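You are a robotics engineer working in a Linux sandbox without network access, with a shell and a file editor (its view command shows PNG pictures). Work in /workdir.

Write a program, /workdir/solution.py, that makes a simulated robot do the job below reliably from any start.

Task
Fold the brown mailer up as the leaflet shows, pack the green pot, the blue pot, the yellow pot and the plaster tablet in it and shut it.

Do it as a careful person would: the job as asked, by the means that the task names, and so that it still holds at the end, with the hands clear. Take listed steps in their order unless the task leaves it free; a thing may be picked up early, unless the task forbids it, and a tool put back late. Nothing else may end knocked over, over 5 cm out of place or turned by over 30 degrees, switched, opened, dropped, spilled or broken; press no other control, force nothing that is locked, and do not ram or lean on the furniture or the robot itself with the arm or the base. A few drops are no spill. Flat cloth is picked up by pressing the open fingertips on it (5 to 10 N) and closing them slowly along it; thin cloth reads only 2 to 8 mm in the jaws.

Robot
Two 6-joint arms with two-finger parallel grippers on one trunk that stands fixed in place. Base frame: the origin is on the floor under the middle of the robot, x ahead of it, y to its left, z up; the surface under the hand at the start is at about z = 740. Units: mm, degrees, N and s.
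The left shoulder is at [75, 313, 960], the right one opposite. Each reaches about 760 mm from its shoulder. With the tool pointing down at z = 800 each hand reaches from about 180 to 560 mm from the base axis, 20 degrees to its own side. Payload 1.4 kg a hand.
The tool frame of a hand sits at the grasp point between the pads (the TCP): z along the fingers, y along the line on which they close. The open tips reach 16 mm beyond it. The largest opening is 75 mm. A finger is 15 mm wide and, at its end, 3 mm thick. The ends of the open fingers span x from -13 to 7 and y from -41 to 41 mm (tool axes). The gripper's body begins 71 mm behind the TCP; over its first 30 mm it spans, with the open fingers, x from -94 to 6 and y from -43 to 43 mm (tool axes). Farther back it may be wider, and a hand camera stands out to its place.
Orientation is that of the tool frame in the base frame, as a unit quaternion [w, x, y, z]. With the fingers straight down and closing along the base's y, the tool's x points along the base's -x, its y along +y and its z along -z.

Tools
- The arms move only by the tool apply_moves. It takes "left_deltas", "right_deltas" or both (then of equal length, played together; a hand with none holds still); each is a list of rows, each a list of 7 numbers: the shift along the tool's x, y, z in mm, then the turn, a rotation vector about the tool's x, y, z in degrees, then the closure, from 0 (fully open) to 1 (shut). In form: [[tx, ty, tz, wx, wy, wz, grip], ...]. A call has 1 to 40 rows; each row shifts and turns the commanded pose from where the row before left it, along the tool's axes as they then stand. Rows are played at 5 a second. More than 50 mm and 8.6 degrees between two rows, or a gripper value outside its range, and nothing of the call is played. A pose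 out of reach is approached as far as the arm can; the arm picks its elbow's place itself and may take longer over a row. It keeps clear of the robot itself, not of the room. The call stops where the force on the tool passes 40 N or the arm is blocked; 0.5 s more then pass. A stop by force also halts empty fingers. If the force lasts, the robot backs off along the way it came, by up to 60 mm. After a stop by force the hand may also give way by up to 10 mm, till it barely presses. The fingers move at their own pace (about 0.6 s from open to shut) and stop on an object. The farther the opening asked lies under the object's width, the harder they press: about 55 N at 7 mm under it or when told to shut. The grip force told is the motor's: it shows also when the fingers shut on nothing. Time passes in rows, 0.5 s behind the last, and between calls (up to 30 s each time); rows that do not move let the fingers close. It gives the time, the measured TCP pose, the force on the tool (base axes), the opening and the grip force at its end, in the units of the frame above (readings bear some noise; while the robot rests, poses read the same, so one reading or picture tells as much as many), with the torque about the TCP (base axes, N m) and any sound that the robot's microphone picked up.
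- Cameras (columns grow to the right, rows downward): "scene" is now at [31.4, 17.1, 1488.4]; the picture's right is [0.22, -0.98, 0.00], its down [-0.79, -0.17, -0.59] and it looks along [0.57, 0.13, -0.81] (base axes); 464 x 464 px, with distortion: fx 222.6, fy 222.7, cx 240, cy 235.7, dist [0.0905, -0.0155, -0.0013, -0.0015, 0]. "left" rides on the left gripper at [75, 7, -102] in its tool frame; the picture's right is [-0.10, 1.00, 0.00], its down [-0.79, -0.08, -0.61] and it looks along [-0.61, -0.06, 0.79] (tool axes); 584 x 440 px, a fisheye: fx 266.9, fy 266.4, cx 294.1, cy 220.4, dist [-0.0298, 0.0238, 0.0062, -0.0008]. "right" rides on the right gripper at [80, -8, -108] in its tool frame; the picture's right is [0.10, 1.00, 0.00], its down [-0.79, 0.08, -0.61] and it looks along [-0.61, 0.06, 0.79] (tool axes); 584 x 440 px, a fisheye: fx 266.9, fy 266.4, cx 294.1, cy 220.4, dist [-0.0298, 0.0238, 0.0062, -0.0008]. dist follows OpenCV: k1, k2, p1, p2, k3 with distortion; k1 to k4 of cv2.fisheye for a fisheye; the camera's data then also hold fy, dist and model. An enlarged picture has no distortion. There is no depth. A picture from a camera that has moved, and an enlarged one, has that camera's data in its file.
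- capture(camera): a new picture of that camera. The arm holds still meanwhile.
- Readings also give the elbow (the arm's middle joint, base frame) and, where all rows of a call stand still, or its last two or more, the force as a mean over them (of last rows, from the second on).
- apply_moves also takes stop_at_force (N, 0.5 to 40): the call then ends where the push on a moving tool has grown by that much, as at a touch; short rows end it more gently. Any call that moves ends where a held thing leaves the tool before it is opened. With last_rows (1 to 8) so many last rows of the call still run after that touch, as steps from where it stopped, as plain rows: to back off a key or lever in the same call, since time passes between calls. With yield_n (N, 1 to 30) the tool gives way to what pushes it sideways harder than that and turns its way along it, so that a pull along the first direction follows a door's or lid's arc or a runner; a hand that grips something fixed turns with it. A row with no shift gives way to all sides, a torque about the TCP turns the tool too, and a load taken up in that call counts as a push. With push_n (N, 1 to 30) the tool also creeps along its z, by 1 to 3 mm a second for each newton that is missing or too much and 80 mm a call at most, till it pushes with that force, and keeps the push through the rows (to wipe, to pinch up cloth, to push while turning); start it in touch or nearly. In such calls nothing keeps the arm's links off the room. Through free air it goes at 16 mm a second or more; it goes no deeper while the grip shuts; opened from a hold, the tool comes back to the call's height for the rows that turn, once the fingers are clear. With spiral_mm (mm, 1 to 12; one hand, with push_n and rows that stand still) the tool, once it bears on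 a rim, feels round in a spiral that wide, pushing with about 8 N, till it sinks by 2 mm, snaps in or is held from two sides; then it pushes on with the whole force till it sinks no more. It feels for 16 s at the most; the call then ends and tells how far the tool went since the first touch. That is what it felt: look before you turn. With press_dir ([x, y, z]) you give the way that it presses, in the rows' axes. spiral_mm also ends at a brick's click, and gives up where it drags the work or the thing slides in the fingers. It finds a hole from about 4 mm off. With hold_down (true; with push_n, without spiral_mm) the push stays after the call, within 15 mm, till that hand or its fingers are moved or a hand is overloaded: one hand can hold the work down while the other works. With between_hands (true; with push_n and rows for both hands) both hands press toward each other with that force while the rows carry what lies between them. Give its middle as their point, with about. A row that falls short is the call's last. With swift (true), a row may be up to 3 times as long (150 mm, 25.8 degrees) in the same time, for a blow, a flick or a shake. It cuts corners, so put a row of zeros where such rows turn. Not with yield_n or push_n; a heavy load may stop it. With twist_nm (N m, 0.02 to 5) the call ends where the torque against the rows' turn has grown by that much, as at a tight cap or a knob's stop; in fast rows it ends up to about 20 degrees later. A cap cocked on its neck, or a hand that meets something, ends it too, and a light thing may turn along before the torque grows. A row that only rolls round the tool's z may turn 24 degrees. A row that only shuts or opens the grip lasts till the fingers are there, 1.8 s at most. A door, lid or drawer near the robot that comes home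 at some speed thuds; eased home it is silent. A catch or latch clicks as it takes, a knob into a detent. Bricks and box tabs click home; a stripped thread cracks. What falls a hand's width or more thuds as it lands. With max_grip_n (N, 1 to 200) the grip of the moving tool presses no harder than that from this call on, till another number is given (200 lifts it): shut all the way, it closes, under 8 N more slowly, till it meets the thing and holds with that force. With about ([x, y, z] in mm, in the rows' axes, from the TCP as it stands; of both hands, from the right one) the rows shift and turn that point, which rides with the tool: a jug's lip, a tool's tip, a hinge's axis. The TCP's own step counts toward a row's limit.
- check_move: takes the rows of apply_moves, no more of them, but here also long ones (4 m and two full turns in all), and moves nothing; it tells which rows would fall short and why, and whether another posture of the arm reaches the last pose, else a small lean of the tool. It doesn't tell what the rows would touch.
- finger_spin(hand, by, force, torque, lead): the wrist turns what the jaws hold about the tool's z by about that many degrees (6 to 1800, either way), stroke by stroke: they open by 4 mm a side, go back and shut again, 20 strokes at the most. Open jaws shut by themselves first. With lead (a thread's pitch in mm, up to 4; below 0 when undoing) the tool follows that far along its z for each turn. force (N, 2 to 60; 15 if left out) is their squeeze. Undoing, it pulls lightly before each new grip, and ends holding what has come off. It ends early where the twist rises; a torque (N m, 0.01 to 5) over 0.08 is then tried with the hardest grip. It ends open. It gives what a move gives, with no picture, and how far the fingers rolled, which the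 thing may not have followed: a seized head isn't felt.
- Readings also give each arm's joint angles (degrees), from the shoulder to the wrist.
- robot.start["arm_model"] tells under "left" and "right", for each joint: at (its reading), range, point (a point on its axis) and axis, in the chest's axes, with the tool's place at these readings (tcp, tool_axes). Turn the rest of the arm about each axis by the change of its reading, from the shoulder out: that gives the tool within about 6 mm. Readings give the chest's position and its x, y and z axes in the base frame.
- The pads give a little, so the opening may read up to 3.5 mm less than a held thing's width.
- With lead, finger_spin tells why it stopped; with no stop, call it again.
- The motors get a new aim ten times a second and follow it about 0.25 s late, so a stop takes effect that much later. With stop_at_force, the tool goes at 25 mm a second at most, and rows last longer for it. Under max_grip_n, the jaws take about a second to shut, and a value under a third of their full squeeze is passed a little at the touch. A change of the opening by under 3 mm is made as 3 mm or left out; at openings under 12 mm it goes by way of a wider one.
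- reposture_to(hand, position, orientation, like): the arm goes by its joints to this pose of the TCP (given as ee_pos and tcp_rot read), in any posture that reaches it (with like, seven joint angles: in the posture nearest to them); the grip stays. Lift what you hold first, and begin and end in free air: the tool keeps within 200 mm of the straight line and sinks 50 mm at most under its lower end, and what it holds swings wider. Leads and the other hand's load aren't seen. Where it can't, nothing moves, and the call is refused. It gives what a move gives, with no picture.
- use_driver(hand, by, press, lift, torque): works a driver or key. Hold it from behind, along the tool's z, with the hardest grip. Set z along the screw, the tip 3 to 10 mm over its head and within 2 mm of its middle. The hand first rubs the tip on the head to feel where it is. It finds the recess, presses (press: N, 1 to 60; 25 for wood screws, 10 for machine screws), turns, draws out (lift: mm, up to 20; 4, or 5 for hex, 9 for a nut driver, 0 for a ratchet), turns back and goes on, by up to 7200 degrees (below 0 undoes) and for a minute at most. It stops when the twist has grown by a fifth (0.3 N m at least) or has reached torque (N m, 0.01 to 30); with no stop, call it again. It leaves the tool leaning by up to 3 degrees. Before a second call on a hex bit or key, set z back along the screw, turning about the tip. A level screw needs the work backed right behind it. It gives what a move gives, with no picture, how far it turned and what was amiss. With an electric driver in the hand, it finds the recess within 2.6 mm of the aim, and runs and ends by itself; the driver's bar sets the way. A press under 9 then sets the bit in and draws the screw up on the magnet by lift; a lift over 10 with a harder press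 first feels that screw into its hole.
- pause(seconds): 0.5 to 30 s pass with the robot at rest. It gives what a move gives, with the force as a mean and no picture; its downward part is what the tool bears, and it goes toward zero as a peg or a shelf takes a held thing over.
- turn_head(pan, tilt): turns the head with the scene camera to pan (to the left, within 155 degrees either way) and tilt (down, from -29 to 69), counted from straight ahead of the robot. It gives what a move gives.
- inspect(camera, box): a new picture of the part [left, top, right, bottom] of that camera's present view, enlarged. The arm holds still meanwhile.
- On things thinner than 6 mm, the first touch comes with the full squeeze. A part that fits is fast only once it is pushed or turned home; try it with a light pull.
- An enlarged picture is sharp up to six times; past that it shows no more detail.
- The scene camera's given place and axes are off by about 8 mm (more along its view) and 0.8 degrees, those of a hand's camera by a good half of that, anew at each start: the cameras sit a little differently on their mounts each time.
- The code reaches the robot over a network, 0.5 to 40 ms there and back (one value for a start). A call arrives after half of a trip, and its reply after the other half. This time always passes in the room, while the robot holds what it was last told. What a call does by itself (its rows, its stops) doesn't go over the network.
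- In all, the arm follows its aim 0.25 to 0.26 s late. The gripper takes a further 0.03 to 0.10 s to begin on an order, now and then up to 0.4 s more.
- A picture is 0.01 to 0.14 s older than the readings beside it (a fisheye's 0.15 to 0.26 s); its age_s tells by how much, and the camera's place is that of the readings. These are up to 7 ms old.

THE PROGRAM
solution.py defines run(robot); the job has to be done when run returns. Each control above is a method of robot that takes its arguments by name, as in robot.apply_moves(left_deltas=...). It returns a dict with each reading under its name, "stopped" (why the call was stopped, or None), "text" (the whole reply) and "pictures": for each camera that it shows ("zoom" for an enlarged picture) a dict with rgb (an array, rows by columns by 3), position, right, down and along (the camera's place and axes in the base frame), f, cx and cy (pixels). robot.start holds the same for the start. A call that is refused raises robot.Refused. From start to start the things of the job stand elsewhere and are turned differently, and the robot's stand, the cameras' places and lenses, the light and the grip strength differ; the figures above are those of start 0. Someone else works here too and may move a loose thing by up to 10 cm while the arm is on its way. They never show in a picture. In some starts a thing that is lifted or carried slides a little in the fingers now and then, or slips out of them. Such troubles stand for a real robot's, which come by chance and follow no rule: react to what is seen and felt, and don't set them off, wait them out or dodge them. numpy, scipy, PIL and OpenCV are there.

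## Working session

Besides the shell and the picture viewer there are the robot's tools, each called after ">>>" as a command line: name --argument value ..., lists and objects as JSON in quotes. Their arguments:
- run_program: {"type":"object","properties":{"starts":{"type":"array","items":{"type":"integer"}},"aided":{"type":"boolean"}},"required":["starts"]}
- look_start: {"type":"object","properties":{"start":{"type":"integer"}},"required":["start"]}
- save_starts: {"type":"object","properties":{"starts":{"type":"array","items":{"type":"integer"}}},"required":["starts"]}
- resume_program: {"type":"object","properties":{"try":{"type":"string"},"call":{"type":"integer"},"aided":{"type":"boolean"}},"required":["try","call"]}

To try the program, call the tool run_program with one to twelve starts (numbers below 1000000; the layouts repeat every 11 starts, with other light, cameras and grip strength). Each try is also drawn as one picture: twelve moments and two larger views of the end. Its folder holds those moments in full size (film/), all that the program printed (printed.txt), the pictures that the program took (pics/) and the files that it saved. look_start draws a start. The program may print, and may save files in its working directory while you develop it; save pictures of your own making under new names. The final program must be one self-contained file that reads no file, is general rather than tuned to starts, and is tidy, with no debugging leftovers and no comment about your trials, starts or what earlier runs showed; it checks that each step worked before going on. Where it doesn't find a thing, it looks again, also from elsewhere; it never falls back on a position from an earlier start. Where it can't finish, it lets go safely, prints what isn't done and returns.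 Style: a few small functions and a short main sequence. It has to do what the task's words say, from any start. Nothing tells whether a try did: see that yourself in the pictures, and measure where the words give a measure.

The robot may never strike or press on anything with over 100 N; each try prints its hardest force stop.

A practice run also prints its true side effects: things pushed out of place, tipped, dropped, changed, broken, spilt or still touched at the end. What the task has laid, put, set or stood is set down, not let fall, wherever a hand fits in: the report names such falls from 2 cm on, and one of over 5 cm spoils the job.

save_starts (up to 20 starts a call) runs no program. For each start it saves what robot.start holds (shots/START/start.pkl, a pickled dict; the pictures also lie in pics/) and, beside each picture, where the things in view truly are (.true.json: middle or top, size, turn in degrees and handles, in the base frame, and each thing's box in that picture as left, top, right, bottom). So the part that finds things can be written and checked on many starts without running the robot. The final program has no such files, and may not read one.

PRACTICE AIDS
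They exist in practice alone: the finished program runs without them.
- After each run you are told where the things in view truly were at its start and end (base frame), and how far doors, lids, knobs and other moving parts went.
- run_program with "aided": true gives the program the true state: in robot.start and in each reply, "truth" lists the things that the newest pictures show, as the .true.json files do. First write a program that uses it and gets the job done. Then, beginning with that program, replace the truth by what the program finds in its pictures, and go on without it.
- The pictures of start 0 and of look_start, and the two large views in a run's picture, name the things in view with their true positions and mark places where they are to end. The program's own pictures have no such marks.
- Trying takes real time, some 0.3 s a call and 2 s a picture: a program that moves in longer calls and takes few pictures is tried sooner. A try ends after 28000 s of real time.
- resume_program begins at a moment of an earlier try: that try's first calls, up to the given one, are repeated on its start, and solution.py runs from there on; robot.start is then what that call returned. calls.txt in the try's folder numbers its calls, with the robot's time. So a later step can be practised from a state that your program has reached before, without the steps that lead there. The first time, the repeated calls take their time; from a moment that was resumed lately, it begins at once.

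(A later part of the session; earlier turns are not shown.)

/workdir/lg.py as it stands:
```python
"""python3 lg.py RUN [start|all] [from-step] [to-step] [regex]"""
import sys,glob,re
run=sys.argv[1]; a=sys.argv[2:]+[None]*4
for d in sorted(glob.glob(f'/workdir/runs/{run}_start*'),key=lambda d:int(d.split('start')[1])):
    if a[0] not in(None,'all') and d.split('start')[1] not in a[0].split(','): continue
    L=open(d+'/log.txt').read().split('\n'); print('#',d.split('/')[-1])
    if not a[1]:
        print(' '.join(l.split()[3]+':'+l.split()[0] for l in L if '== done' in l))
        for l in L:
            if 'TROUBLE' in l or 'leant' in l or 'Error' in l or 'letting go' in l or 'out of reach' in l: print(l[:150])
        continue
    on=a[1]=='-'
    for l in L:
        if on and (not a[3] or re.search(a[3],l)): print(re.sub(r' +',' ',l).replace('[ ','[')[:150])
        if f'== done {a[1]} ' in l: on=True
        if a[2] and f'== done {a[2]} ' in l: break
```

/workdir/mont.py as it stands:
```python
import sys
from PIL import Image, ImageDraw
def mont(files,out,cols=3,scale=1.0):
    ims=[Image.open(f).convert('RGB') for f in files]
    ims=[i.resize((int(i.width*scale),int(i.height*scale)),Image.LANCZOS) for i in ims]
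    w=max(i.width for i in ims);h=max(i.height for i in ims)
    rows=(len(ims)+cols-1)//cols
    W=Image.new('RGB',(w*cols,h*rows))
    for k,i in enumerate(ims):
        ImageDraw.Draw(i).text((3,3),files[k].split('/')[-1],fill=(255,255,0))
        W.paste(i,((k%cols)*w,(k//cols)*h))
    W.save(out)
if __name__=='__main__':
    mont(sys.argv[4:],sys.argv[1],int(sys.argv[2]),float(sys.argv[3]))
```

```bash
cd /workdir; python3 lg.py 082 | cut -c1-170; python3 lg.py 082 all earsL rollR "bend_side|roll_down|roll_right . l|release 50" | cut -c1-125
```

```text
# 082_start33
survey:31@66 clear:57@102 walls:96@191 earsR:115@229 side:127@254 earsL:156@315 rollR:179@360 rollL:196@396 straight:214@421 green:237@450 blue:260@483 yellow:292@531 tab
# 082_start34
survey:31@66 clear:74@130 walls:113@222 earsR:132@259 side:144@284 earsL:173@345 rollR:196@390 rollL:214@426 straight:232@452 green:254@477 blue:277@510 yellow:300@543 ta
# 082_start35
survey:31@65 clear:48@84 walls:87@174 earsR:106@211 side:118@236 earsL:147@296 rollR:170@342 rollL:187@377 straight:205@402 green:227@428 blue:250@462 yellow:273@495 tabl
378@665 TROUBLE shut the lid is not shut
387@690   ! right hand out of reach, approached as far as the arm can row 18 (row 18: the arm would meet the robot's body; short by 10.0 mm and 0.0 de
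391@694   ! right hand out of reach, approached as far as the arm can row 6 (row 6: the arm would meet the robot's body; short by 13.0 mm and 1.0 degr
392@695 PRINT ('while letting go:', Trouble("the arms were in each other's way"))
394@697   ! right hand out of reach, approached as far as the arm can row 4 (row 4: the arm would meet the robot's body; short by 20.0 mm and 0.0 degr
395@698 PRINT ('while letting go:', Trouble("the arms were in each other's way"))
397@700   ! right hand out of reach, approached as far as the arm can row 4 (row 4: the arm would meet the robot's body; short by 21.0 mm and 1.0 degr
398@701 PRINT ('while letting go:', Trouble("the arms were in each other's way"))
400@703   ! right hand out of reach, approached as far as the arm can row 4 (row 4: the arm would meet the robot's body; short by 21.0 mm and 0.0 degr
401@704 PRINT ('while letting go:', Trouble("the arms were in each other's way"))
403@706   ! right hand out of reach, approached as far as the arm can row 4 (row 4: the arm would meet the robot's body; short by 21.0 mm and 1.0 degr
404@707 PRINT ('while letting go:', Trouble("the arms were in each other's way"))
406@709   ! right hand out of reach, approached as far as the arm can row 4 (row 4: the arm would meet the robot's body; short by 21.0 mm and 0.0 degr
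407@709 PRINT ('while letting go:', Trouble("the arms were in each other's way"))
413@730   ! right hand out of reach, approached as far as the arm can row 8 (row 8: the arm would meet the robot's body; short by 8.0 mm and 0.0 degre
417@734   ! right hand out of reach, approached as far as the arm can row 6 (row 6: the arm would meet the robot's body; short by 13.0 mm and 0.0 degr
418@735 PRINT ('while letting go:', Trouble("the arms were in each other's way"))
420@737   ! right hand out of reach, approached as far as the arm can row 4 (row 4: the arm would meet the robot's body; short by 19.0 mm and 0.0 degr
421@738 PRINT ('while letting go:', Trouble("the arms were in each other's way"))
423@740   ! right hand out of reach, approached as far as the arm can row 4 (row 4: the arm would meet the robot's body; short by 20.0 mm and 1.0 degr
424@741 PRINT ('while letting go:', Trouble("the arms were in each other's way"))
426@743   ! right hand out of reach, approached as far as the arm can row 4 (row 4: the arm would meet the robot's body; short by 20.0 mm and 1.0 degr
427@744 PRINT ('while letting go:', Trouble("the arms were in each other's way"))
429@745   ! right hand out of reach, approached as far as the arm can row 1 (row 1: the arm would meet the robot's body; short by 3.0 mm and 1.0 degre
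430@746 PRINT ('while letting go:', Trouble("the arms were in each other's way"))
432@747   ! right hand out of reach, approached as far as the arm can row 1 (row 1: the arm would meet the robot's body; short by 3.0 mm and 1.0 degre
433@748 PRINT ('while letting go:', Trouble("the arms were in each other's way"))
439@767   ! right hand out of reach, approached as far as the arm can row 1 (row 1: the arm would meet the robot's body; short by 4.0 mm and 1.0 degre
443@771   ! right hand out of reach, approached as far as the arm can row 4 (row 4: the arm would meet the robot's body; short by 21.0 mm and 1.0 degr
444@772 PRINT ('while letting go:', Trouble("the arms were in each other's way"))
446@774   ! right hand out of reach, approached as far as the arm can row 4 (row 4: the arm would meet the robot's body; short by 21.0 mm and 1.0 degr
447@775 PRINT ('while letting go:', Trouble("the arms were in each other's way"))
449@777   ! right hand out of reach, approached as far as the arm can row 4 (row 4: the arm would meet the robot's body; short by 21.0 mm and 1.0 degr
450@778 PRINT ('while letting go:', Trouble("the arms were in each other's way"))
452@780   ! right hand out of reach, approached as far as the arm can row 4 (row 4: the arm would meet the robot's body; short by 21.0 mm and 1.0 degr
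453@781 PRINT ('while letting go:', Trouble("the arms were in each other's way"))
455@783   ! right hand out of reach, approached as far as the arm can row 4 (row 4: the arm would meet the robot's body; short by 20.0 mm and 1.0 degr
456@783 PRINT ('while letting go:', Trouble("the arms were in each other's way"))
458@785   ! right hand out of reach, approached as far as the arm can row 4 (row 4: the arm would meet the robot's body; short by 21.0 mm and 1.0 degr
459@786 PRINT ('while letting go:', Trouble("the arms were in each other's way"))
# 082_start36
survey:31@65 clear:74@126 walls:217@380 earsR:236@417 side:248@441 earsL:277@503 rollR:301@548 rollL:319@584 straight:337@608 green:359@635 blue:382@667 yellow:405@701 ta
# 082_start37
survey:31@66 clear:61@108
75@129 TROUBLE walls stopped in row 12 (right hand): the arm was blocked (hand on something outside); the comma
87@153 TROUBLE walls stopped in row 12 (right hand): the arm was blocked (hand on something outside); the comma
97@171 TROUBLE walls stopped in row 12 (right hand): the arm was blocked (hand on something outside); the comma
# 082_start38
survey:31@65 clear:74@125 walls:114@214 earsR:133@251 side:145@275 earsL:174@335
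180@344   ! the right forearm leant on something, up to 9 N 
181@344   ! the right forearm leant on something, up to 9 N 
182@346   ! the right forearm leant on something, up to 9 N 
189@365 TROUBLE rollR the tray slid away
228@471 TROUBLE rollR stopped in row 7 (right hand): the force on the tool passed its limit at 40 N (the reading
# 082_start39
survey:31@66 clear:61@102 walls:100@193 earsR:119@230 side:131@254 earsL:160@316
175@345 TROUBLE rollR the tray slid away
210@443 TROUBLE rollR the tray slid away
# 082_start40
survey:31@65 clear:74@122 walls:174@306 earsR:193@342 side:205@367 earsL:234@427 rollR:257@472 rollL:277@512 straight:295@538 green:317@564 blue:340@596 yellow:364@629 ta
240@434   ! the right forearm leant on something, up to 10 N 
241@435   ! the right forearm leant on something, up to 12 N 
242@436   ! the right forearm leant on something, up to 12 N 
# 082_start41
survey:31@66 clear:66@120 walls:105@212 earsR:124@249 side:136@274 earsL:165@336 rollR:188@381 rollL:206@417 straight:224@443 green:246@474 blue:269@507 yellow:301@557 ta
360@658 TROUBLE shut stopped in row 3 (left hand): the held thing left the tool; the commanded pose is now the 
381@733 TROUBLE shut a place is out of reach
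382@733 PRINT ('shutting the lid: a place is out of reach',)
398@785 TROUBLE shut a place is out of reach
399@785 PRINT ('shutting the lid: a place is out of reach',)
# 082_start42
survey:31@66 clear:67@115 walls:106@207 earsR:125@244 side:137@268 earsL:166@331 rollR:188@374 rollL:206@408 straight:224@434 green:247@463 blue:270@496 yellow:293@529 ta
# 082_start43
survey:31@66 clear:83@137 walls:161@282 earsR:180@318 side:192@343 earsL:221@403 rollR:246@452 rollL:264@488 straight:282@516 green:304@542 blue:327@575 yellow:350@607
366@627 TROUBLE tablet a place is out of reach
367@627 PRINT ('packing the plaster tablet: a place is out of reach',)
388@658 TROUBLE tablet a place is out of reach
389@658 PRINT ('packing the plaster tablet: a place is out of reach',)
410@687 TROUBLE tablet a place is out of reach
411@687 PRINT ('packing the plaster tablet: a place is out of reach',)
# 082_start33
165@328 . release 50 r [161 -47 142] off [-1 0 -1] w29.6 F 7 
170@344 . bend_side 249 r [96 -12 78] off [7 3 -1] w61.8 F 6 Rout91 Rtop11 Rin7 idle [71 -1 37]
171@345 . bend_side 249 r [70 -12 66] off [3 5 4] w65.9 F 7 Rtop61 Rin10 idle [71 -1 37]
173@349 . roll_down 256 r [86 -12 13] off [-4 5 6] w23.3 F 7 Lfe109 Rfe92 Rbe91 Rtop98 Rin60 idle [70 -1 40]
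174@351 . roll_down 257 r [98 -12 13] off [-4 5 6] w22.2 F 6 Rfe89 Rout89 Rin63 idle [70 0 41]
# 082_start34
182@357 . release 50 r [164 -51 141] off [0 -1 1] w29.4 F 5 
187@373 . bend_side 249 r [96 -12 78] off [5 3 -1] w61.7 F 6 Rout91 Rtop10 Rin7 idle [72 1 36]
188@374 . bend_side 249 r [70 -12 66] off [3 5 4] w65.7 F 7 Lbe111 Rtop59 Rin10 idle [72 1 36]
190@379 . roll_down 256 r [86 -12 13] off [-5 5 4] w24.5 F 5 F90 Rfe92 Rbe91 Rtop98 Rin60 idle [70 2 40]
191@381 . roll_down 257 r [98 -12 13] off [-5 5 4] w21.7 F 6 Rfe89 Rout89 Rtop95 Rin66 idle [70 2 40]
# 082_start35
156@309 . release 50 r [163 -49 140] off [2 -1 -2] w30.4 F 7 
161@325 . bend_side 249 r [96 -12 78] off [7 3 -2] w61.7 F 9 Rout91 Rtop10 Rin6 idle [72 -1 38]
162@326 . bend_side 249 r [70 -12 66] off [4 6 3] w65.7 F 7 Rtop63 Rin10 idle [72 -1 38]
164@331 . roll_down 256 r [86 -12 13] off [-4 7 5] w24.8 F 6 Rfe93 Rbe92 Rtop98 Rin60 idle [70 0 41]
165@333 . roll_down 257 r [98 -12 13] off [-4 7 5] w22.6 F 7 Rfe89 Rbe90 Rout89 Rin63 idle [70 0 42]
# 082_start36
286@516 . release 50 r [158 -45 137] off [-2 -1 -1] w30.2 F 7 
292@531 . bend_side 249 r [96 -12 78] off [5 5 0] w61.7 F 5 Rout91 Rtop10 Rin7 idle [74 -2 40]
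293@532 . bend_side 249 r [70 -12 66] off [1 6 5] w65.7 F 7 Rtop60 Rin10 idle [74 -2 40]
295@537 . roll_down 256 r [86 -12 13] off [-7 6 8] w23.5 F 8 F91 Rfe94 Rbe93 Rtop98 Rin59 idle [70 -2 43]
296@539 . roll_down 257 r [98 -12 13] off [-6 7 8] w21.9 F 7 Rfe89 Rbe90 Rout89 Rin62 idle [70 -2 43]
# 082_start37
# 082_start38
183@349 . release 50 r [159 -46 138] off [2 0 -3] w30.5 F 5 lid1
188@364 . bend_side 249 r [96 -12 78] off [17 10 -7] w61.9 F 6 Lfe125 Lbe122 Lwing-2 Rout76 Rtop-5 Rin-7 idle [70 -1 37]
189@365 . bend_side 249 r [70 -12 66] off [6 2 -5] w65.8 F 5 F54 B85 Lbe134 Rout74 Rtop1 Rin0 idle [83 -7 9]
218@447 . release 50 r [157 -44 142] off [0 -1 -2] w29.4 F 2 
223@462 . bend_side 249 r [96 -12 78] off [19 4 -13] w61.0 F 14 Lfe102 Rout76 Rtop-5 Rin-6 idle [76 -1 39]
224@463 . bend_side 249 r [70 -12 66] off [13 0 -7] w66.1 F 9 F54 Lfe100 Lbe135 Rout74 Rtop-3 Rin-3 idle [85 5 30]
226@467 . roll_down 256 r [86 -12 13] off [9 -7 -6] w24.1 F 4 Rtop3 Rin2 idle [89 -6 11]
227@470 . roll_down 257 r [98 -12 13] off [3 -1 0] w0.0 F 5 idle [89 -6 11]
# 082_start39
169@328 . release 50 r [159 -47 140] off [1 -1 -1] w29.6 F 4 
174@344 . bend_side 249 r [96 -12 78] off [14 3 -8] w61.4 F 8 Lfe114 Lbe118 Lout3 Rout78 Rtop-8 Rin-8 idle [74 0 38]
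175@345 . bend_side 249 r [70 -12 66] off [2 3 -2] w66.2 F 2 F55 B82 Lfe130 Lbe128 Lout1 Rout74 Rtop1 Rin1 idle [87 -7 9]
204@426 . release 50 r [162 -42 142] off [1 -1 -4] w29.6 F 1 F88 B93
209@442 . bend_side 249 r [96 -12 78] off [20 1 -14] w61.9 F 14 Lfe104 Lbe105 Rout76 Rtop-5 Rin-5 idle [76 -2 39]
210@443 . bend_side 249 r [70 -12 66] off [2 -1 -3] w65.8 F 5 F53 B79 Lfe121 Lbe132 Rtop0 Rin-0 idle [85 -10 9]
# 082_start40
243@439 . release 50 r [160 -47 138] off [-1 -1 -1] w30.2 F 8 
248@455 . bend_side 249 r [96 -12 78] off [6 3 -1] w61.7 F 6 Rout91 Rtop11 Rin8 idle [72 0 39]
249@456 . bend_side 249 r [70 -12 66] off [3 4 2] w65.7 F 7 Rtop64 Rin11 idle [72 0 39]
251@460 . roll_down 256 r [86 -12 13] off [-3 8 8] w23.5 F 4 Rfe93 Rbe92 Rtop98 Rin60 idle [71 1 43]
252@463 . roll_down 257 r [98 -12 13] off [-2 7 7] w21.8 F 7 Rfe89 Rbe89 Rout89 Rtop96 Rin64 idle [71 1 43]
# 082_start41
174@349 . release 50 r [155 -43 145] off [-1 -4 -2] w29.6 F 6 
179@365 . bend_side 249 r [96 -12 78] off [6 5 0] w62.4 F 5 Rout91 Rtop12 Rin8 idle [68 -5 37]
180@366 . bend_side 249 r [70 -12 66] off [3 6 4] w66.4 F 6 Rtop60 idle [68 -5 37]
182@370 . roll_down 256 r [86 -12 13] off [-3 6 5] w24.1 F 4 Rfe90 Rbe90 Rtop96 Rin63 idle [71 -5 41]
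183@373 . roll_down 257 r [98 -12 13] off [-2 6 6] w20.2 F 5 Rout89 Rtop90 Rin72 idle [72 -4 42]
# 082_start42
175@343 . release 50 r [157 -44 140] off [0 1 0] w30.4 F 8 
180@359 . bend_side 249 r [96 -12 78] off [2 5 1] w61.8 F 5 Lfe103 Lbe104 Rout91 Rtop16 Rin6 idle [72 -4 36]
181@360 . bend_side 249 r [70 -12 66] off [0 6 4] w65.8 F 6 Rtop60 Rin10 idle [71 -4 36]
183@364 . roll_down 256 r [86 -12 13] off [-4 7 6] w20.9 F 9 Lfe106 Rfe89 Rbe89 Rout89 Rtop94 Rin66 idle [72 -3 40]
184@366 . roll_down 257 r [98 -12 13] off [-4 8 6] w20.0 F 6 Rtop91 Rin72 idle [72 -3 40]
# 082_start43
230@416 . release 50 r [160 -45 140] off [3 -5 -3] w29.6 F 2 
235@432 . bend_side 249 r [96 -12 78] off [7 3 -3] w61.8 F 4 Lbe110 Rout90 Rtop7 Rin6 Rwing-4 idle [75 -3 42]
236@433 . bend_side 249 r [70 -12 66] off [10 5 0] w65.5 F 6 Lfe104 Rbe101 Rtop60 Rin10 idle [74 -2 42]
239@440 . roll_down 256 l [76 2 36] off [-8 -4 10] w18.5 F 11 F85 Lfe99 Lbe105 Rfe89 Rbe89 Rtop95 Rin64 idle [78 -3 20]
240@441 . roll_down 256 r [86 -12 13] off [-8 7 5] w24.1 F 5 idle [68 -1 47]
240@441 . roll_down 256 r [86 -12 13] off [-8 7 5] w24.1 F 5 idle [68 -1 47]
241@444 . roll_down 257 r [98 -12 13] off [-4 7 5] w14.4 F 7 Rtop74 Rin97 idle [68 -1 47]
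```

```bash
cd /workdir; python3 lg.py 082 37 clear | head -24; grep -h "blocked" runs/082_start37/printed.txt runs/082_start37/log.txt | head -2 | cut -c1-300; python3 lg.py 082 43 yellow | head -24
```

```text
# 082_start37
62@108 look raise_walls - q0.98 [488 75 -117] err [-0.4 -0.1 0. ] 
63@108 look lay_square - q0.98 [488 75 -117] err [-0.4 -0.1 0. ] 
64@112 . slide 268 l [161 -65 55] off [-2 0 0] w0.0 F 6 
65@115 . slide 268 r [161 65 55] off [-5 -5 1] w0.0 F 3 
66@117 . slide 269 l [161 -65 -3] off [-3 0 3] w0.0 F 3 
66@117 . slide 269 r [161 65 -3] off [-4 -5 4] w0.0 F 8 
67@118 . slide 271 l [146 -50 -3] off [5 -9 3] w0.0 F 14 
67@118 . slide 271 r [147 51 -2] off [6 4 4] w0.0 F 2 
68@120 . slide 271 l [137 -59 -4] off [13 1 5] w0.0 F 9 
68@120 . slide 271 r [148 63 -1] off [6 -6 3] w0.0 F 5 
69@121 . slide 271 l [126 -67 -2] off [13 2 4] w0.0 F 13 
69@121 . slide 271 r [149 75 -1] off [7 -12 4] w0.0 F 8 
70@122 . slide 271 l [115 -75 -2] off [15 -1 3] w0.0 F 7 
70@122 . slide 271 r [150 86 -1] off [8 -17 3] w0.0 F 5 
71@122 . slide 275 l [106 -77 -2] off [11 0 3] w0.0 F 8 
71@122 . slide 275 r [148 106 1] off [0 -3 3] w0.0 F 11 
72@124 . slide 277 l [149 -52 56] off [1 -1 -3] w0.0 F 3 
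72@124 . slide 277 r [148 67 59] off [0 -4 -4] w0.0 F 1 
73@124 look lay_square - q0.98 [488 56 -106] err [-0.7 -0.5 0.7] 
74@126 . lift_front 107 r [42 88 70] off [2 -1 -2] w0.0 F 12 
75@129 . lift_front 108 r [42 88 3] off [-1 -1 5] w0.0 F 5 
75@129 TROUBLE walls stopped in row 12 (right hand): the arm was blocked (hand on something outside); the comma
76@129 PRINT ('raising the front and back walls: stopped in row 12 (right hand): the arm was blocked (hand on something outside); the commanded pose i
75@129 TROUBLE walls stopped in row 12 (right hand): the arm was blocked (hand on something outside); the comma
76@129 PRINT ('raising the front and back walls: stopped in row 12 (right hand): the arm was blocked (hand on something outside); the commanded pose is now the measured one',)
# 082_start43
351@607 look pack - q0.95 [392 -41 -90] err [-0.2 -0.3 0.2] F87 B90 Lfe97? Lbe98? Lout90? Ltop86? Lin105? Rfe82/89 Rbe81/89 Rout91 Rtop75/91 Rin107/88
353@611 . search 75 r [361 -101 195] off [0 0 1] w75.1 F 4 
356@614 . pick 116 r [331 -12 123] off [1 -3 -1] w75.1 F 3 
358@615 . pick 125 r [333 -18 48] off [2 -4 2] w75.1 F 3 
360@617 . pick 126 r [334 -18 3] off [2 -4 1] w75.1 F 2 
361@619 . pick 127 r [334 -18 3] off [1 -5 0] w47.4 F 2 
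362@623 . carry 146 r [240 -35 47] off [1 -3 0] w47.0 F 5 
363@627 . put_in 42 r [-56 -7 75] off [5 -2 -1] w47.0 F 11 Rtop91
366@627 look put_in r q0.51* [426 138 -102] err [-4.1 7.7 -0.1] F95/89 B85/90 Lfe97? Lbe98? Lout82? Ltop84 Lin104? Rfe83/90 Rbe81/90 Rout91 Rtop75/91 
366@627 . put_in 45 r [127 -16 76] off [5 -1 -1] w47.0 F 11 
366@627 TROUBLE tablet a place is out of reach
367@627 PRINT ('packing the plaster tablet: a place is out of reach',)
369@629 . put_back 10 r [132 -16 76] off [2 -2 -1] w47.0 F 6 
370@632 . carry 146 r [423 14 82] off [2 -4 1] w47.0 F 2 
371@636 . carry 146 r [512 44 78] off [1 -3 1] w47.0 F 3 
372@639 . set_down 151 r [513 45 7] off [3 -10 9] w47.0 F 13 
373@642 . set_down 153 r [516 35 106] off [0 -2 1] w68.8 F 4 
375@645 . withdraw 176 r [515 8 224] off [-2 -1 1] w74.7 F 4 
376@647 . withdraw 177 r [553 -27 201] off [0 -3 -1] w74.7 F 2 
377@647 look measure_anew - q0.99 [430 133 -102] err [0.1 1.5 0.8] F86/89 B90? Lfe99/89 Lbe99? Lout92 Ltop82 Lin101 Rfe82? Rbe82? Rout89? Rtop78? Rin1
378@647 look pack - q1.00 [430 133 -102] err [0.1 1.8 0.8] F86/89 B90? Lfe100/89 Lbe99? Lout92 Ltop80 Lin98 Rfe81? Rbe84? Rout89? Rtop78? Rin111?
382@650 . pick 116 r [505 40 133] off [0 -2 -3] w74.7 F 3 
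384@651 . pick 125 r [509 37 58] off [2 0 -2] w74.7 F 2 
```

```bash
cd /workdir; python3 lg.py 082 35 wing | sed -n '1p;14,45p' | cut -c1-140;  python3 lg.py 082 41 wing | head -26| cut -c1-140
```

```text
# 082_start35
332@598 . crease_flap 128 r [45 37 152] off [2 0 1] w2.2 F 10 lid5 flap71
334@605 . crease_flap 130 r [85 -8 211] off [1 2 0] w22.0 F 4 flap39
335@609 . fold_flap 135 r [60 45 220] off [2 0 -1] w41.2 F 9 
337@609 look fold_flap r q0.88 [387 27 -90] err [2.1 1.2 0.3] F89? B92 flap36 Lfe93/90 Lbe96/89 Lout90 Ltop76/81 Lin112/98 Lwing164 Rfe83? R
338@612 . fold_flap 139 r [35 25 175] off [2 6 -4] w40.9 F 9 flap41
339@612 . fold_flap 140 r [35 13 168] off [0 6 1] w44.0 F 11 lid7 flap43 Lwing168
340@614 . fold_flap 140 r [35 3 160] off [0 10 3] w44.0 F 8 flap58
341@615 . fold_flap 140 r [35 -4 148] off [0 14 8] w44.0 F 13 flap76
342@616 . fold_flap 140 r [35 -7 135] off [0 17 14] w40.6 F 11 flap93
343@616 . fold_flap 140 r [35 -10 124] off [-1 11 12] w40.9 F 10 flap116
345@619 . fold_flap 140 l [74 34 100] off [2 4 -5] w8.1 F 6 lid5 flap125 Lwing166
346@620 . fold_flap 140 r [36 -6 125] off [1 3 -2] w39.1 F 9 
346@620 . fold_flap 140 r [36 -6 125] off [1 3 -2] w39.1 F 9 
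348@620 look fold_flap r q0.90 [387 30 -93] err [1.9 0.9 0.6] F86? B94? lid3 flap124 Lfe91 Lbe100/89 Lout93/90 Ltop74/81 Lin111/98 Lwing164 
349@624 . leave_wing 102 l [215 10 150] off [0 1 2] w45.3 F 3 Lwing142
350@624 look shut - q0.99 [386 30 -93] err [1.5 2.6 -0.3] F86? B95/92 lid3 flap131/126 Lfe85? Lbe101? Lout93? Ltop72? Lin108? Lwing110/142 R
351@625 . lower_lid 163 r [35 9 132] off [8 -9 -8] w37.8 F 1 
352@626 . lower_lid 163 r [29 12 132] off [12 -12 -14] w37.8 F 8 lid8
353@627 . lower_lid 163 r [24 2 128] off [15 -12 -16] w37.5 F 8 lid16 flap127
354@628 . lower_lid 163 r [21 -10 116] off [17 -9 -15] w37.2 F 5 lid25
356@628 look lower_lid r q0.77 [386 30 -95] err [2. 2.5 0.2] F87 B93 lid38/25 flap138/128 Lfe86? Lbe101? Lout93? Ltop71? Lin109? Lwing112? R
357@631 . lower_lid 163 r [18 -22 99] off [15 -3 -9] w35.0 F 4 lid32 flap133
358@632 . lower_lid 163 r [19 -30 83] off [13 0 -3] w35.0 F 7 lid41
359@633 . lower_lid 163 r [22 -36 67] off [8 6 3] w41.9 F 9 flap115
360@634 . lower_lid 163 r [26 -42 52] off [4 10 12] w41.5 F 10 lid47
362@634 look lower_lid r q0.54 [376 38 -96] err [-2.6 2.3 -0.2] F87 B94 lid84/47 flap95/114 Lfe86? Lbe101? Lout94? Ltop72? Lin109? Lwing112?
363@636 . lower_lid 168 r [30 -16 66] off [4 16 22] w41.9 F 12 lid50
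364@637 . lower_lid 168 r [30 -22 56] off [4 21 30] w41.9 F 13 
365@638 . lower_lid 168 r [32 -24 52] off [2 22 34] w41.9 F 13 lid52
366@640 . lower_lid 169 r [35 -18 69] off [-4 38 30] w51.8 F 13 lid26 flap99
367@643 . press_home 153 r [35 -20 51] off [-4 36 27] w71.0 F 20 lid43 flap89
370@652 . press_home 155 l [210 12 147] off [1 1 1] w45.3 F 3 lid27 flap79
# 082_start41
346@629 look hold_lid - q1.01 [380 28 -92] err [1.5 -0.9 -0.3] F88? B91? Lfe93? Lbe88? Lout89? Ltop81 Lin108? Rfe84/89 Rbe84/89 Rout90 Rtop6
347@636 . hold_lid 76 r [80 48 224] off [2 0 -1] w42.2 F 3 
349@636 look hold_lid r q0.83 [381 31 -91] err [2.9 1.9 -0.2] F89? B91? Lfe94? Lbe88? Lout90? Ltop77 Lin108? Rfe83/89 Rbe84/89 Rout89 Rtop69
350@639 . hold_lid 78 r [45 47 164] off [0 -1 0] w2.1 F 2 lid1
351@641 . hold_lid 80 r [45 50 164] off [1 -2 -1] w2.1 F 7 
352@641 look hold_lid - q1.01 [380 28 -92] err [2.2 -1.3 -0.6] F88? B92 Lfe95? Lbe88? Lout89? Ltop78? Lin109? Rfe83/89 Rbe84/89 Rout90 Rtop6
353@648 . pinch_wing 91 l [195 72 140] off [0 3 1] w45.1 F 5 
355@648 look pinch_wing l q0.61 [374 30 -92] err [-3.6 0.1 -0.6] F89? B91 Lfe95? Lbe87? Lout89? Ltop79 Lin110? Rfe84? Rbe84/89 Rout90 Rtop68
356@650 . pinch_wing 93 l [121 67 98] off [0 -1 -4] w45.1 F 9 
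357@653 . pinch_wing 94 l [76 26 98] off [7 10 1] w45.1 F 6 Lwing133
358@654 . pinch_wing 96 l [74 27 98] off [5 8 0] w36.3 F 6 Lwing131
359@656 . pinch_wing 97 l [70 39 98] off [4 3 -2] w8.2 F 5 Lwing163
360@658 . crease_flap 128 r [45 37 152] off [2 10 11] w2.1 F 1 lid3 flap5
360@658 TROUBLE shut stopped in row 3 (left hand): the held thing left the tool; the commanded pose is now the 
361@658 PRINT ('shutting the lid: stopped in row 3 (left hand): the held thing left the tool; the commanded pose is now the measured one',)
363@662 . withdraw 176 l [117 46 203] off [1 -2 -1] w32.1 F 7 Lwing93
364@666 . withdraw 177 l [365 -95 206] off [0 -6 1] w74.5 F 2 
366@671 . withdraw 176 r [87 -8 232] off [0 0 2] w26.0 F 5 lid-1 flap9
367@678 . withdraw 177 r [434 -70 197] off [0 -1 0] w75.0 F 4 
369@678 look measure_anew - q0.77* [545 25 -90] err [1.9 -0.4 -0.2] F57? B89? lid97? flap80? Lfe97/89 Lbe86? Lout91 Ltop78 Lin111/100 Lwing7
370@693 . measure_anew 42 l [265 -12 80] off [1 0 -1] w0.0 F 4 
372@693 look measure_anew l q0.67 [545 25 -90] err [1.9 -0.9 0.4] F58/90 B91? flap8? Lfe96/89 Lbe86? Lout89 Ltop82 Lin111/100 Lwing89/92 Rfe
373@708 . measure_anew 44 l [380 -253 199] off [-2 -1 -3] w75.0 F 5 
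374@712 . measure_anew 42 r [265 -12 80] off [1 1 0] w0.0 F 3 
376@712 look measure_anew r q0.74 [545 26 -91] err [2.2 -0. -0.5] F57/90 B91 flap10? Lfe95? Lbe85? Lout90? Ltop76? Lin114? Lwing93? Rfe83? R
```

```bash
cd /workdir; ls runs/082_start43/pics | tail -32 | tr '\n' ' '; echo; ls runs/082_start43/film; sed -n '360,367p' runs/082_start43/calls.txt | cut -c1-200; sed -n '358,368p' runs/082_start41/calls.txt | cut -c1-260; python3 lg.py 082 all straight green "put_in 4[25]|carry" | cut -c1-110 | head -20
```

```text
424_zoom.json 424_zoom.png 425_zoom.json 425_zoom.png 426_zoom.json 426_zoom.png 427_zoom.json 427_zoom.png 429_right.json 429_right.png 431_right.json 431_right.png 435_zoom.json 435_zoom.png 446_zoom.json 446_zoom.png 447_zoom.json 447_zoom.png 448_zoom.json 448_zoom.png 449_zoom.json 449_zoom.png 450_zoom.json 450_zoom.png 452_right.json 452_right.png 454_right.json 454_right.png 458_zoom.json 458_zoom.png 469_zoom.json 469_zoom.png 
00_0s.png
01_36s.png
02_65s.png
03_91s.png
04_123s.png
05_170s.png
06_257s.png
07_359s.png
08_477s.png
09_561s.png
10_627s.png
11_704s.png
360 617.2 s apply_moves
361 619.2 s apply_moves
362 623.3 s apply_moves
363 626.7 s apply_moves
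364 627.0 s capture
365 627.1 s inspect
366 627.2 s capture
367 627.4 s inspect
358 654.5 s apply_moves
359 656.3 s apply_moves
360 657.8 s apply_moves
361 657.8 s inspect
362 658.6 s reposture_to
363 661.5 s apply_moves
364 666.1 s apply_moves
365 666.8 s reposture_to
366 671.2 s apply_moves
367 677.5 s apply_moves
368 677.6 s inspect
# 082_start33
225@432 . carry 146 l [240 204 44] off [2 -2 -9] w34.8 F 15 
226@435 . carry 146 l [238 -35 44] off [2 -2 -2] w34.8 F 7 
227@438 . put_in 42 l [-47 -7 72] off [4 0 -1] w34.8 F 10 
230@440 . put_in 45 l [-47 2 68] off [2 -2 -2] w34.8 F 6 
# 082_start34
243@463 . carry 146 l [237 -35 47] off [1 -2 -1] w34.4 F 7 
244@466 . put_in 42 l [-48 -7 75] off [2 -1 -2] w34.4 F 11 
247@468 . put_in 45 l [-48 2 71] off [1 -2 -2] w34.4 F 8 
# 082_start35
216@414 . carry 146 l [237 -35 48] off [1 -1 -1] w35.0 F 5 
217@417 . put_in 42 l [-48 -7 76] off [2 -1 -2] w35.0 F 2 
220@419 . put_in 45 l [-48 2 72] off [1 -2 -2] w35.0 F 10 
# 082_start36
348@621 . carry 146 l [237 -35 46] off [2 -3 -2] w34.9 F 4 
349@624 . put_in 42 l [-48 -7 74] off [3 0 1] w34.9 F 6 
352@625 . put_in 45 l [-48 2 70] off [2 -4 0] w34.9 F 7 
# 082_start37
# 082_start38
# 082_start39
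```

```bash
cd /workdir; ls runs/082_start43/pics | grep png | tr '\n' ' ' | grep -o "3[5-9][0-9]_[a-z]*.png" | tr '\n' ' '; echo; ls runs/082_start35/pics | grep png | tr '\n' ' ' | grep -o "3[6-9][0-9]_[a-z]*.png"| tr '\n' ' '; echo;  ls runs/082_start38/pics | grep png | tail -22 | tr '\n' ' '
```

```text
351_zoom.png 352_zoom.png 354_left.png 356_left.png 362_left.png 363_zoom.png 370_zoom.png 372_zoom.png 373_zoom.png 375_zoom.png 376_zoom.png 378_right.png 380_right.png 386_right.png 387_zoom.png 394_zoom.png 396_zoom.png 397_zoom.png 399_zoom.png 
361_zoom.png 363_right.png 364_zoom.png 368_zoom.png 370_left.png 371_zoom.png 380_right.png 381_zoom.png 392_right.png 393_zoom.png 395_zoom.png 
211_left.png 212_zoom.png 221_right.png 222_zoom.png 226_zoom.png 233_zoom.png 234_scene.png 236_right.png 237_zoom.png 240_zoom.png 242_right.png 243_zoom.png 246_zoom.png 249_left.png 250_zoom.png 259_right.png 260_zoom.png 268_zoom.png 275_zoom.png 276_scene.png 280_zoom.png 281_scene.png 
```

```bash
cd /workdir; python3 mont.py m.png 3 1 runs/082_start43/pics/{380_right,386_right,387_zoom}.png runs/082_start35/pics/{363_right,380_right,381_zoom}.png
```

```text
(no output)
```

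View /workdir/m.png

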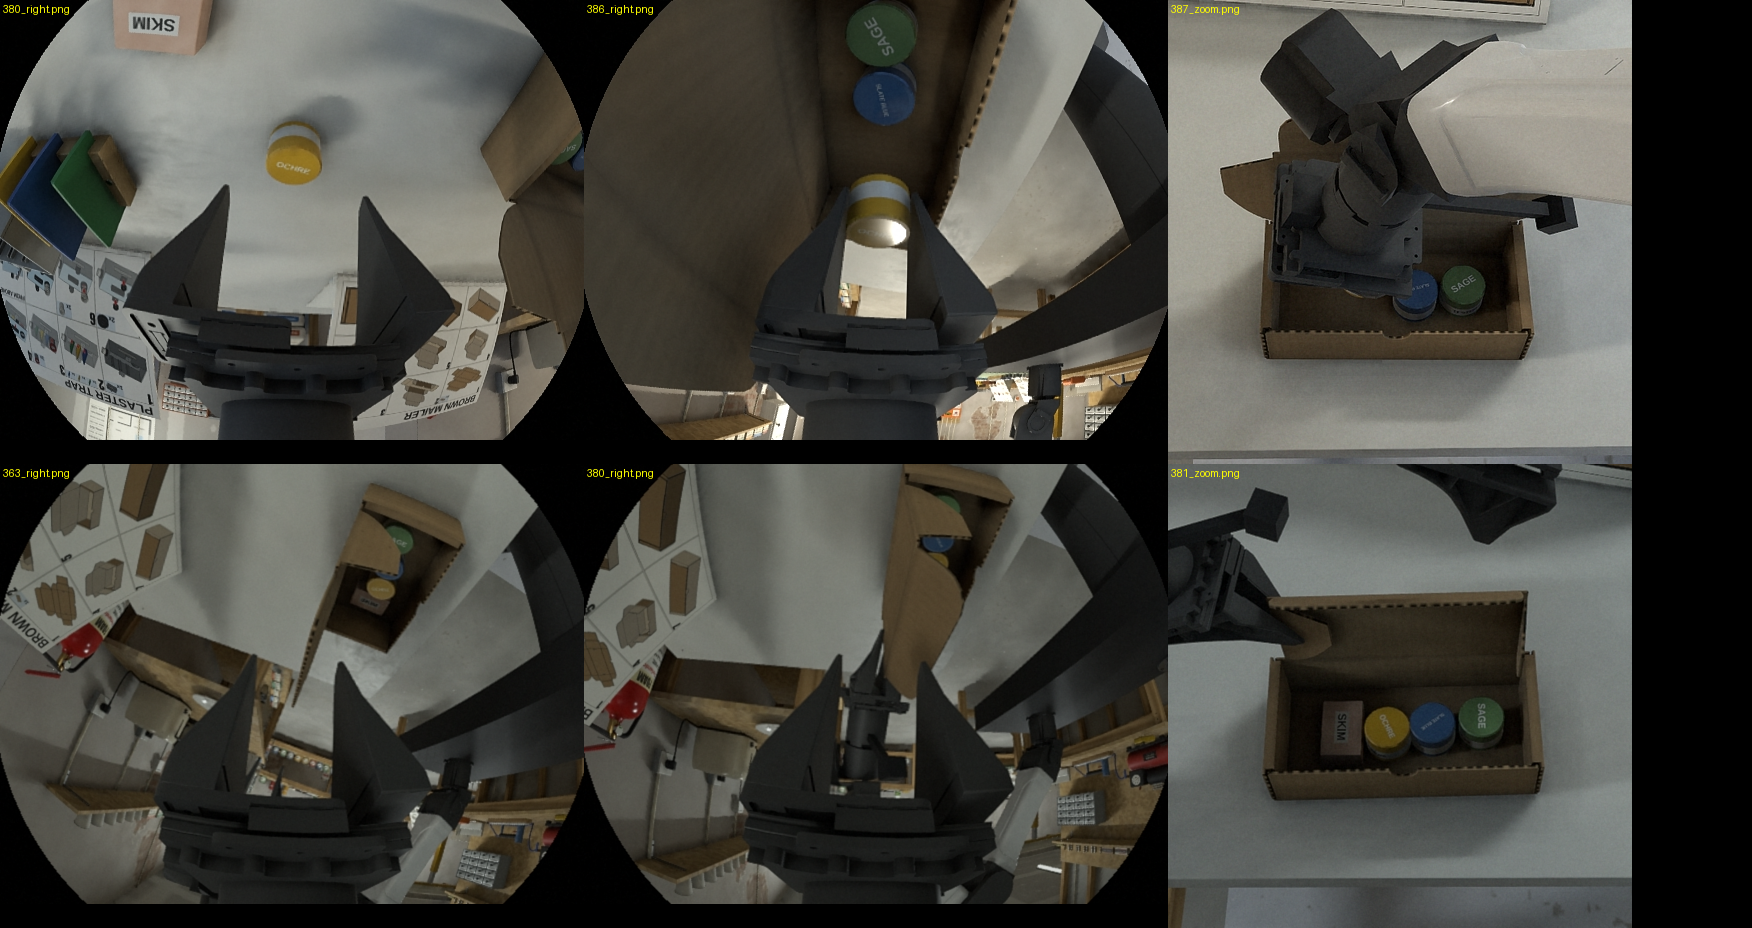

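```bash
cd /workdir; ls runs/082_start43/pics | grep png | tr '\n' ' ' | grep -o "4[01][0-9]_[a-z]*.png" | tr '\n' ' '; echo; ls runs/082_start35/pics | grep png | tr '\n' ' ' | grep -o "4[0-2][0-9]_[a-z]*.png"| tr '\n' ' '; python3 mont.py m.png 3 1 $(ls runs/082_start43/pics/40[2-9]*.png runs/082_start43/pics/41[0-2]*.png | head -6)
```

```text
400_zoom.png 402_right.png 404_right.png 410_right.png 411_zoom.png 412_scene.png 413_zoom.png 
400_right.png 401_zoom.png 406_right.png 407_zoom.png 420_right.png 421_zoom.png 422_scene.png 423_right.png 425_zoom.png 428_zoom.png 
```

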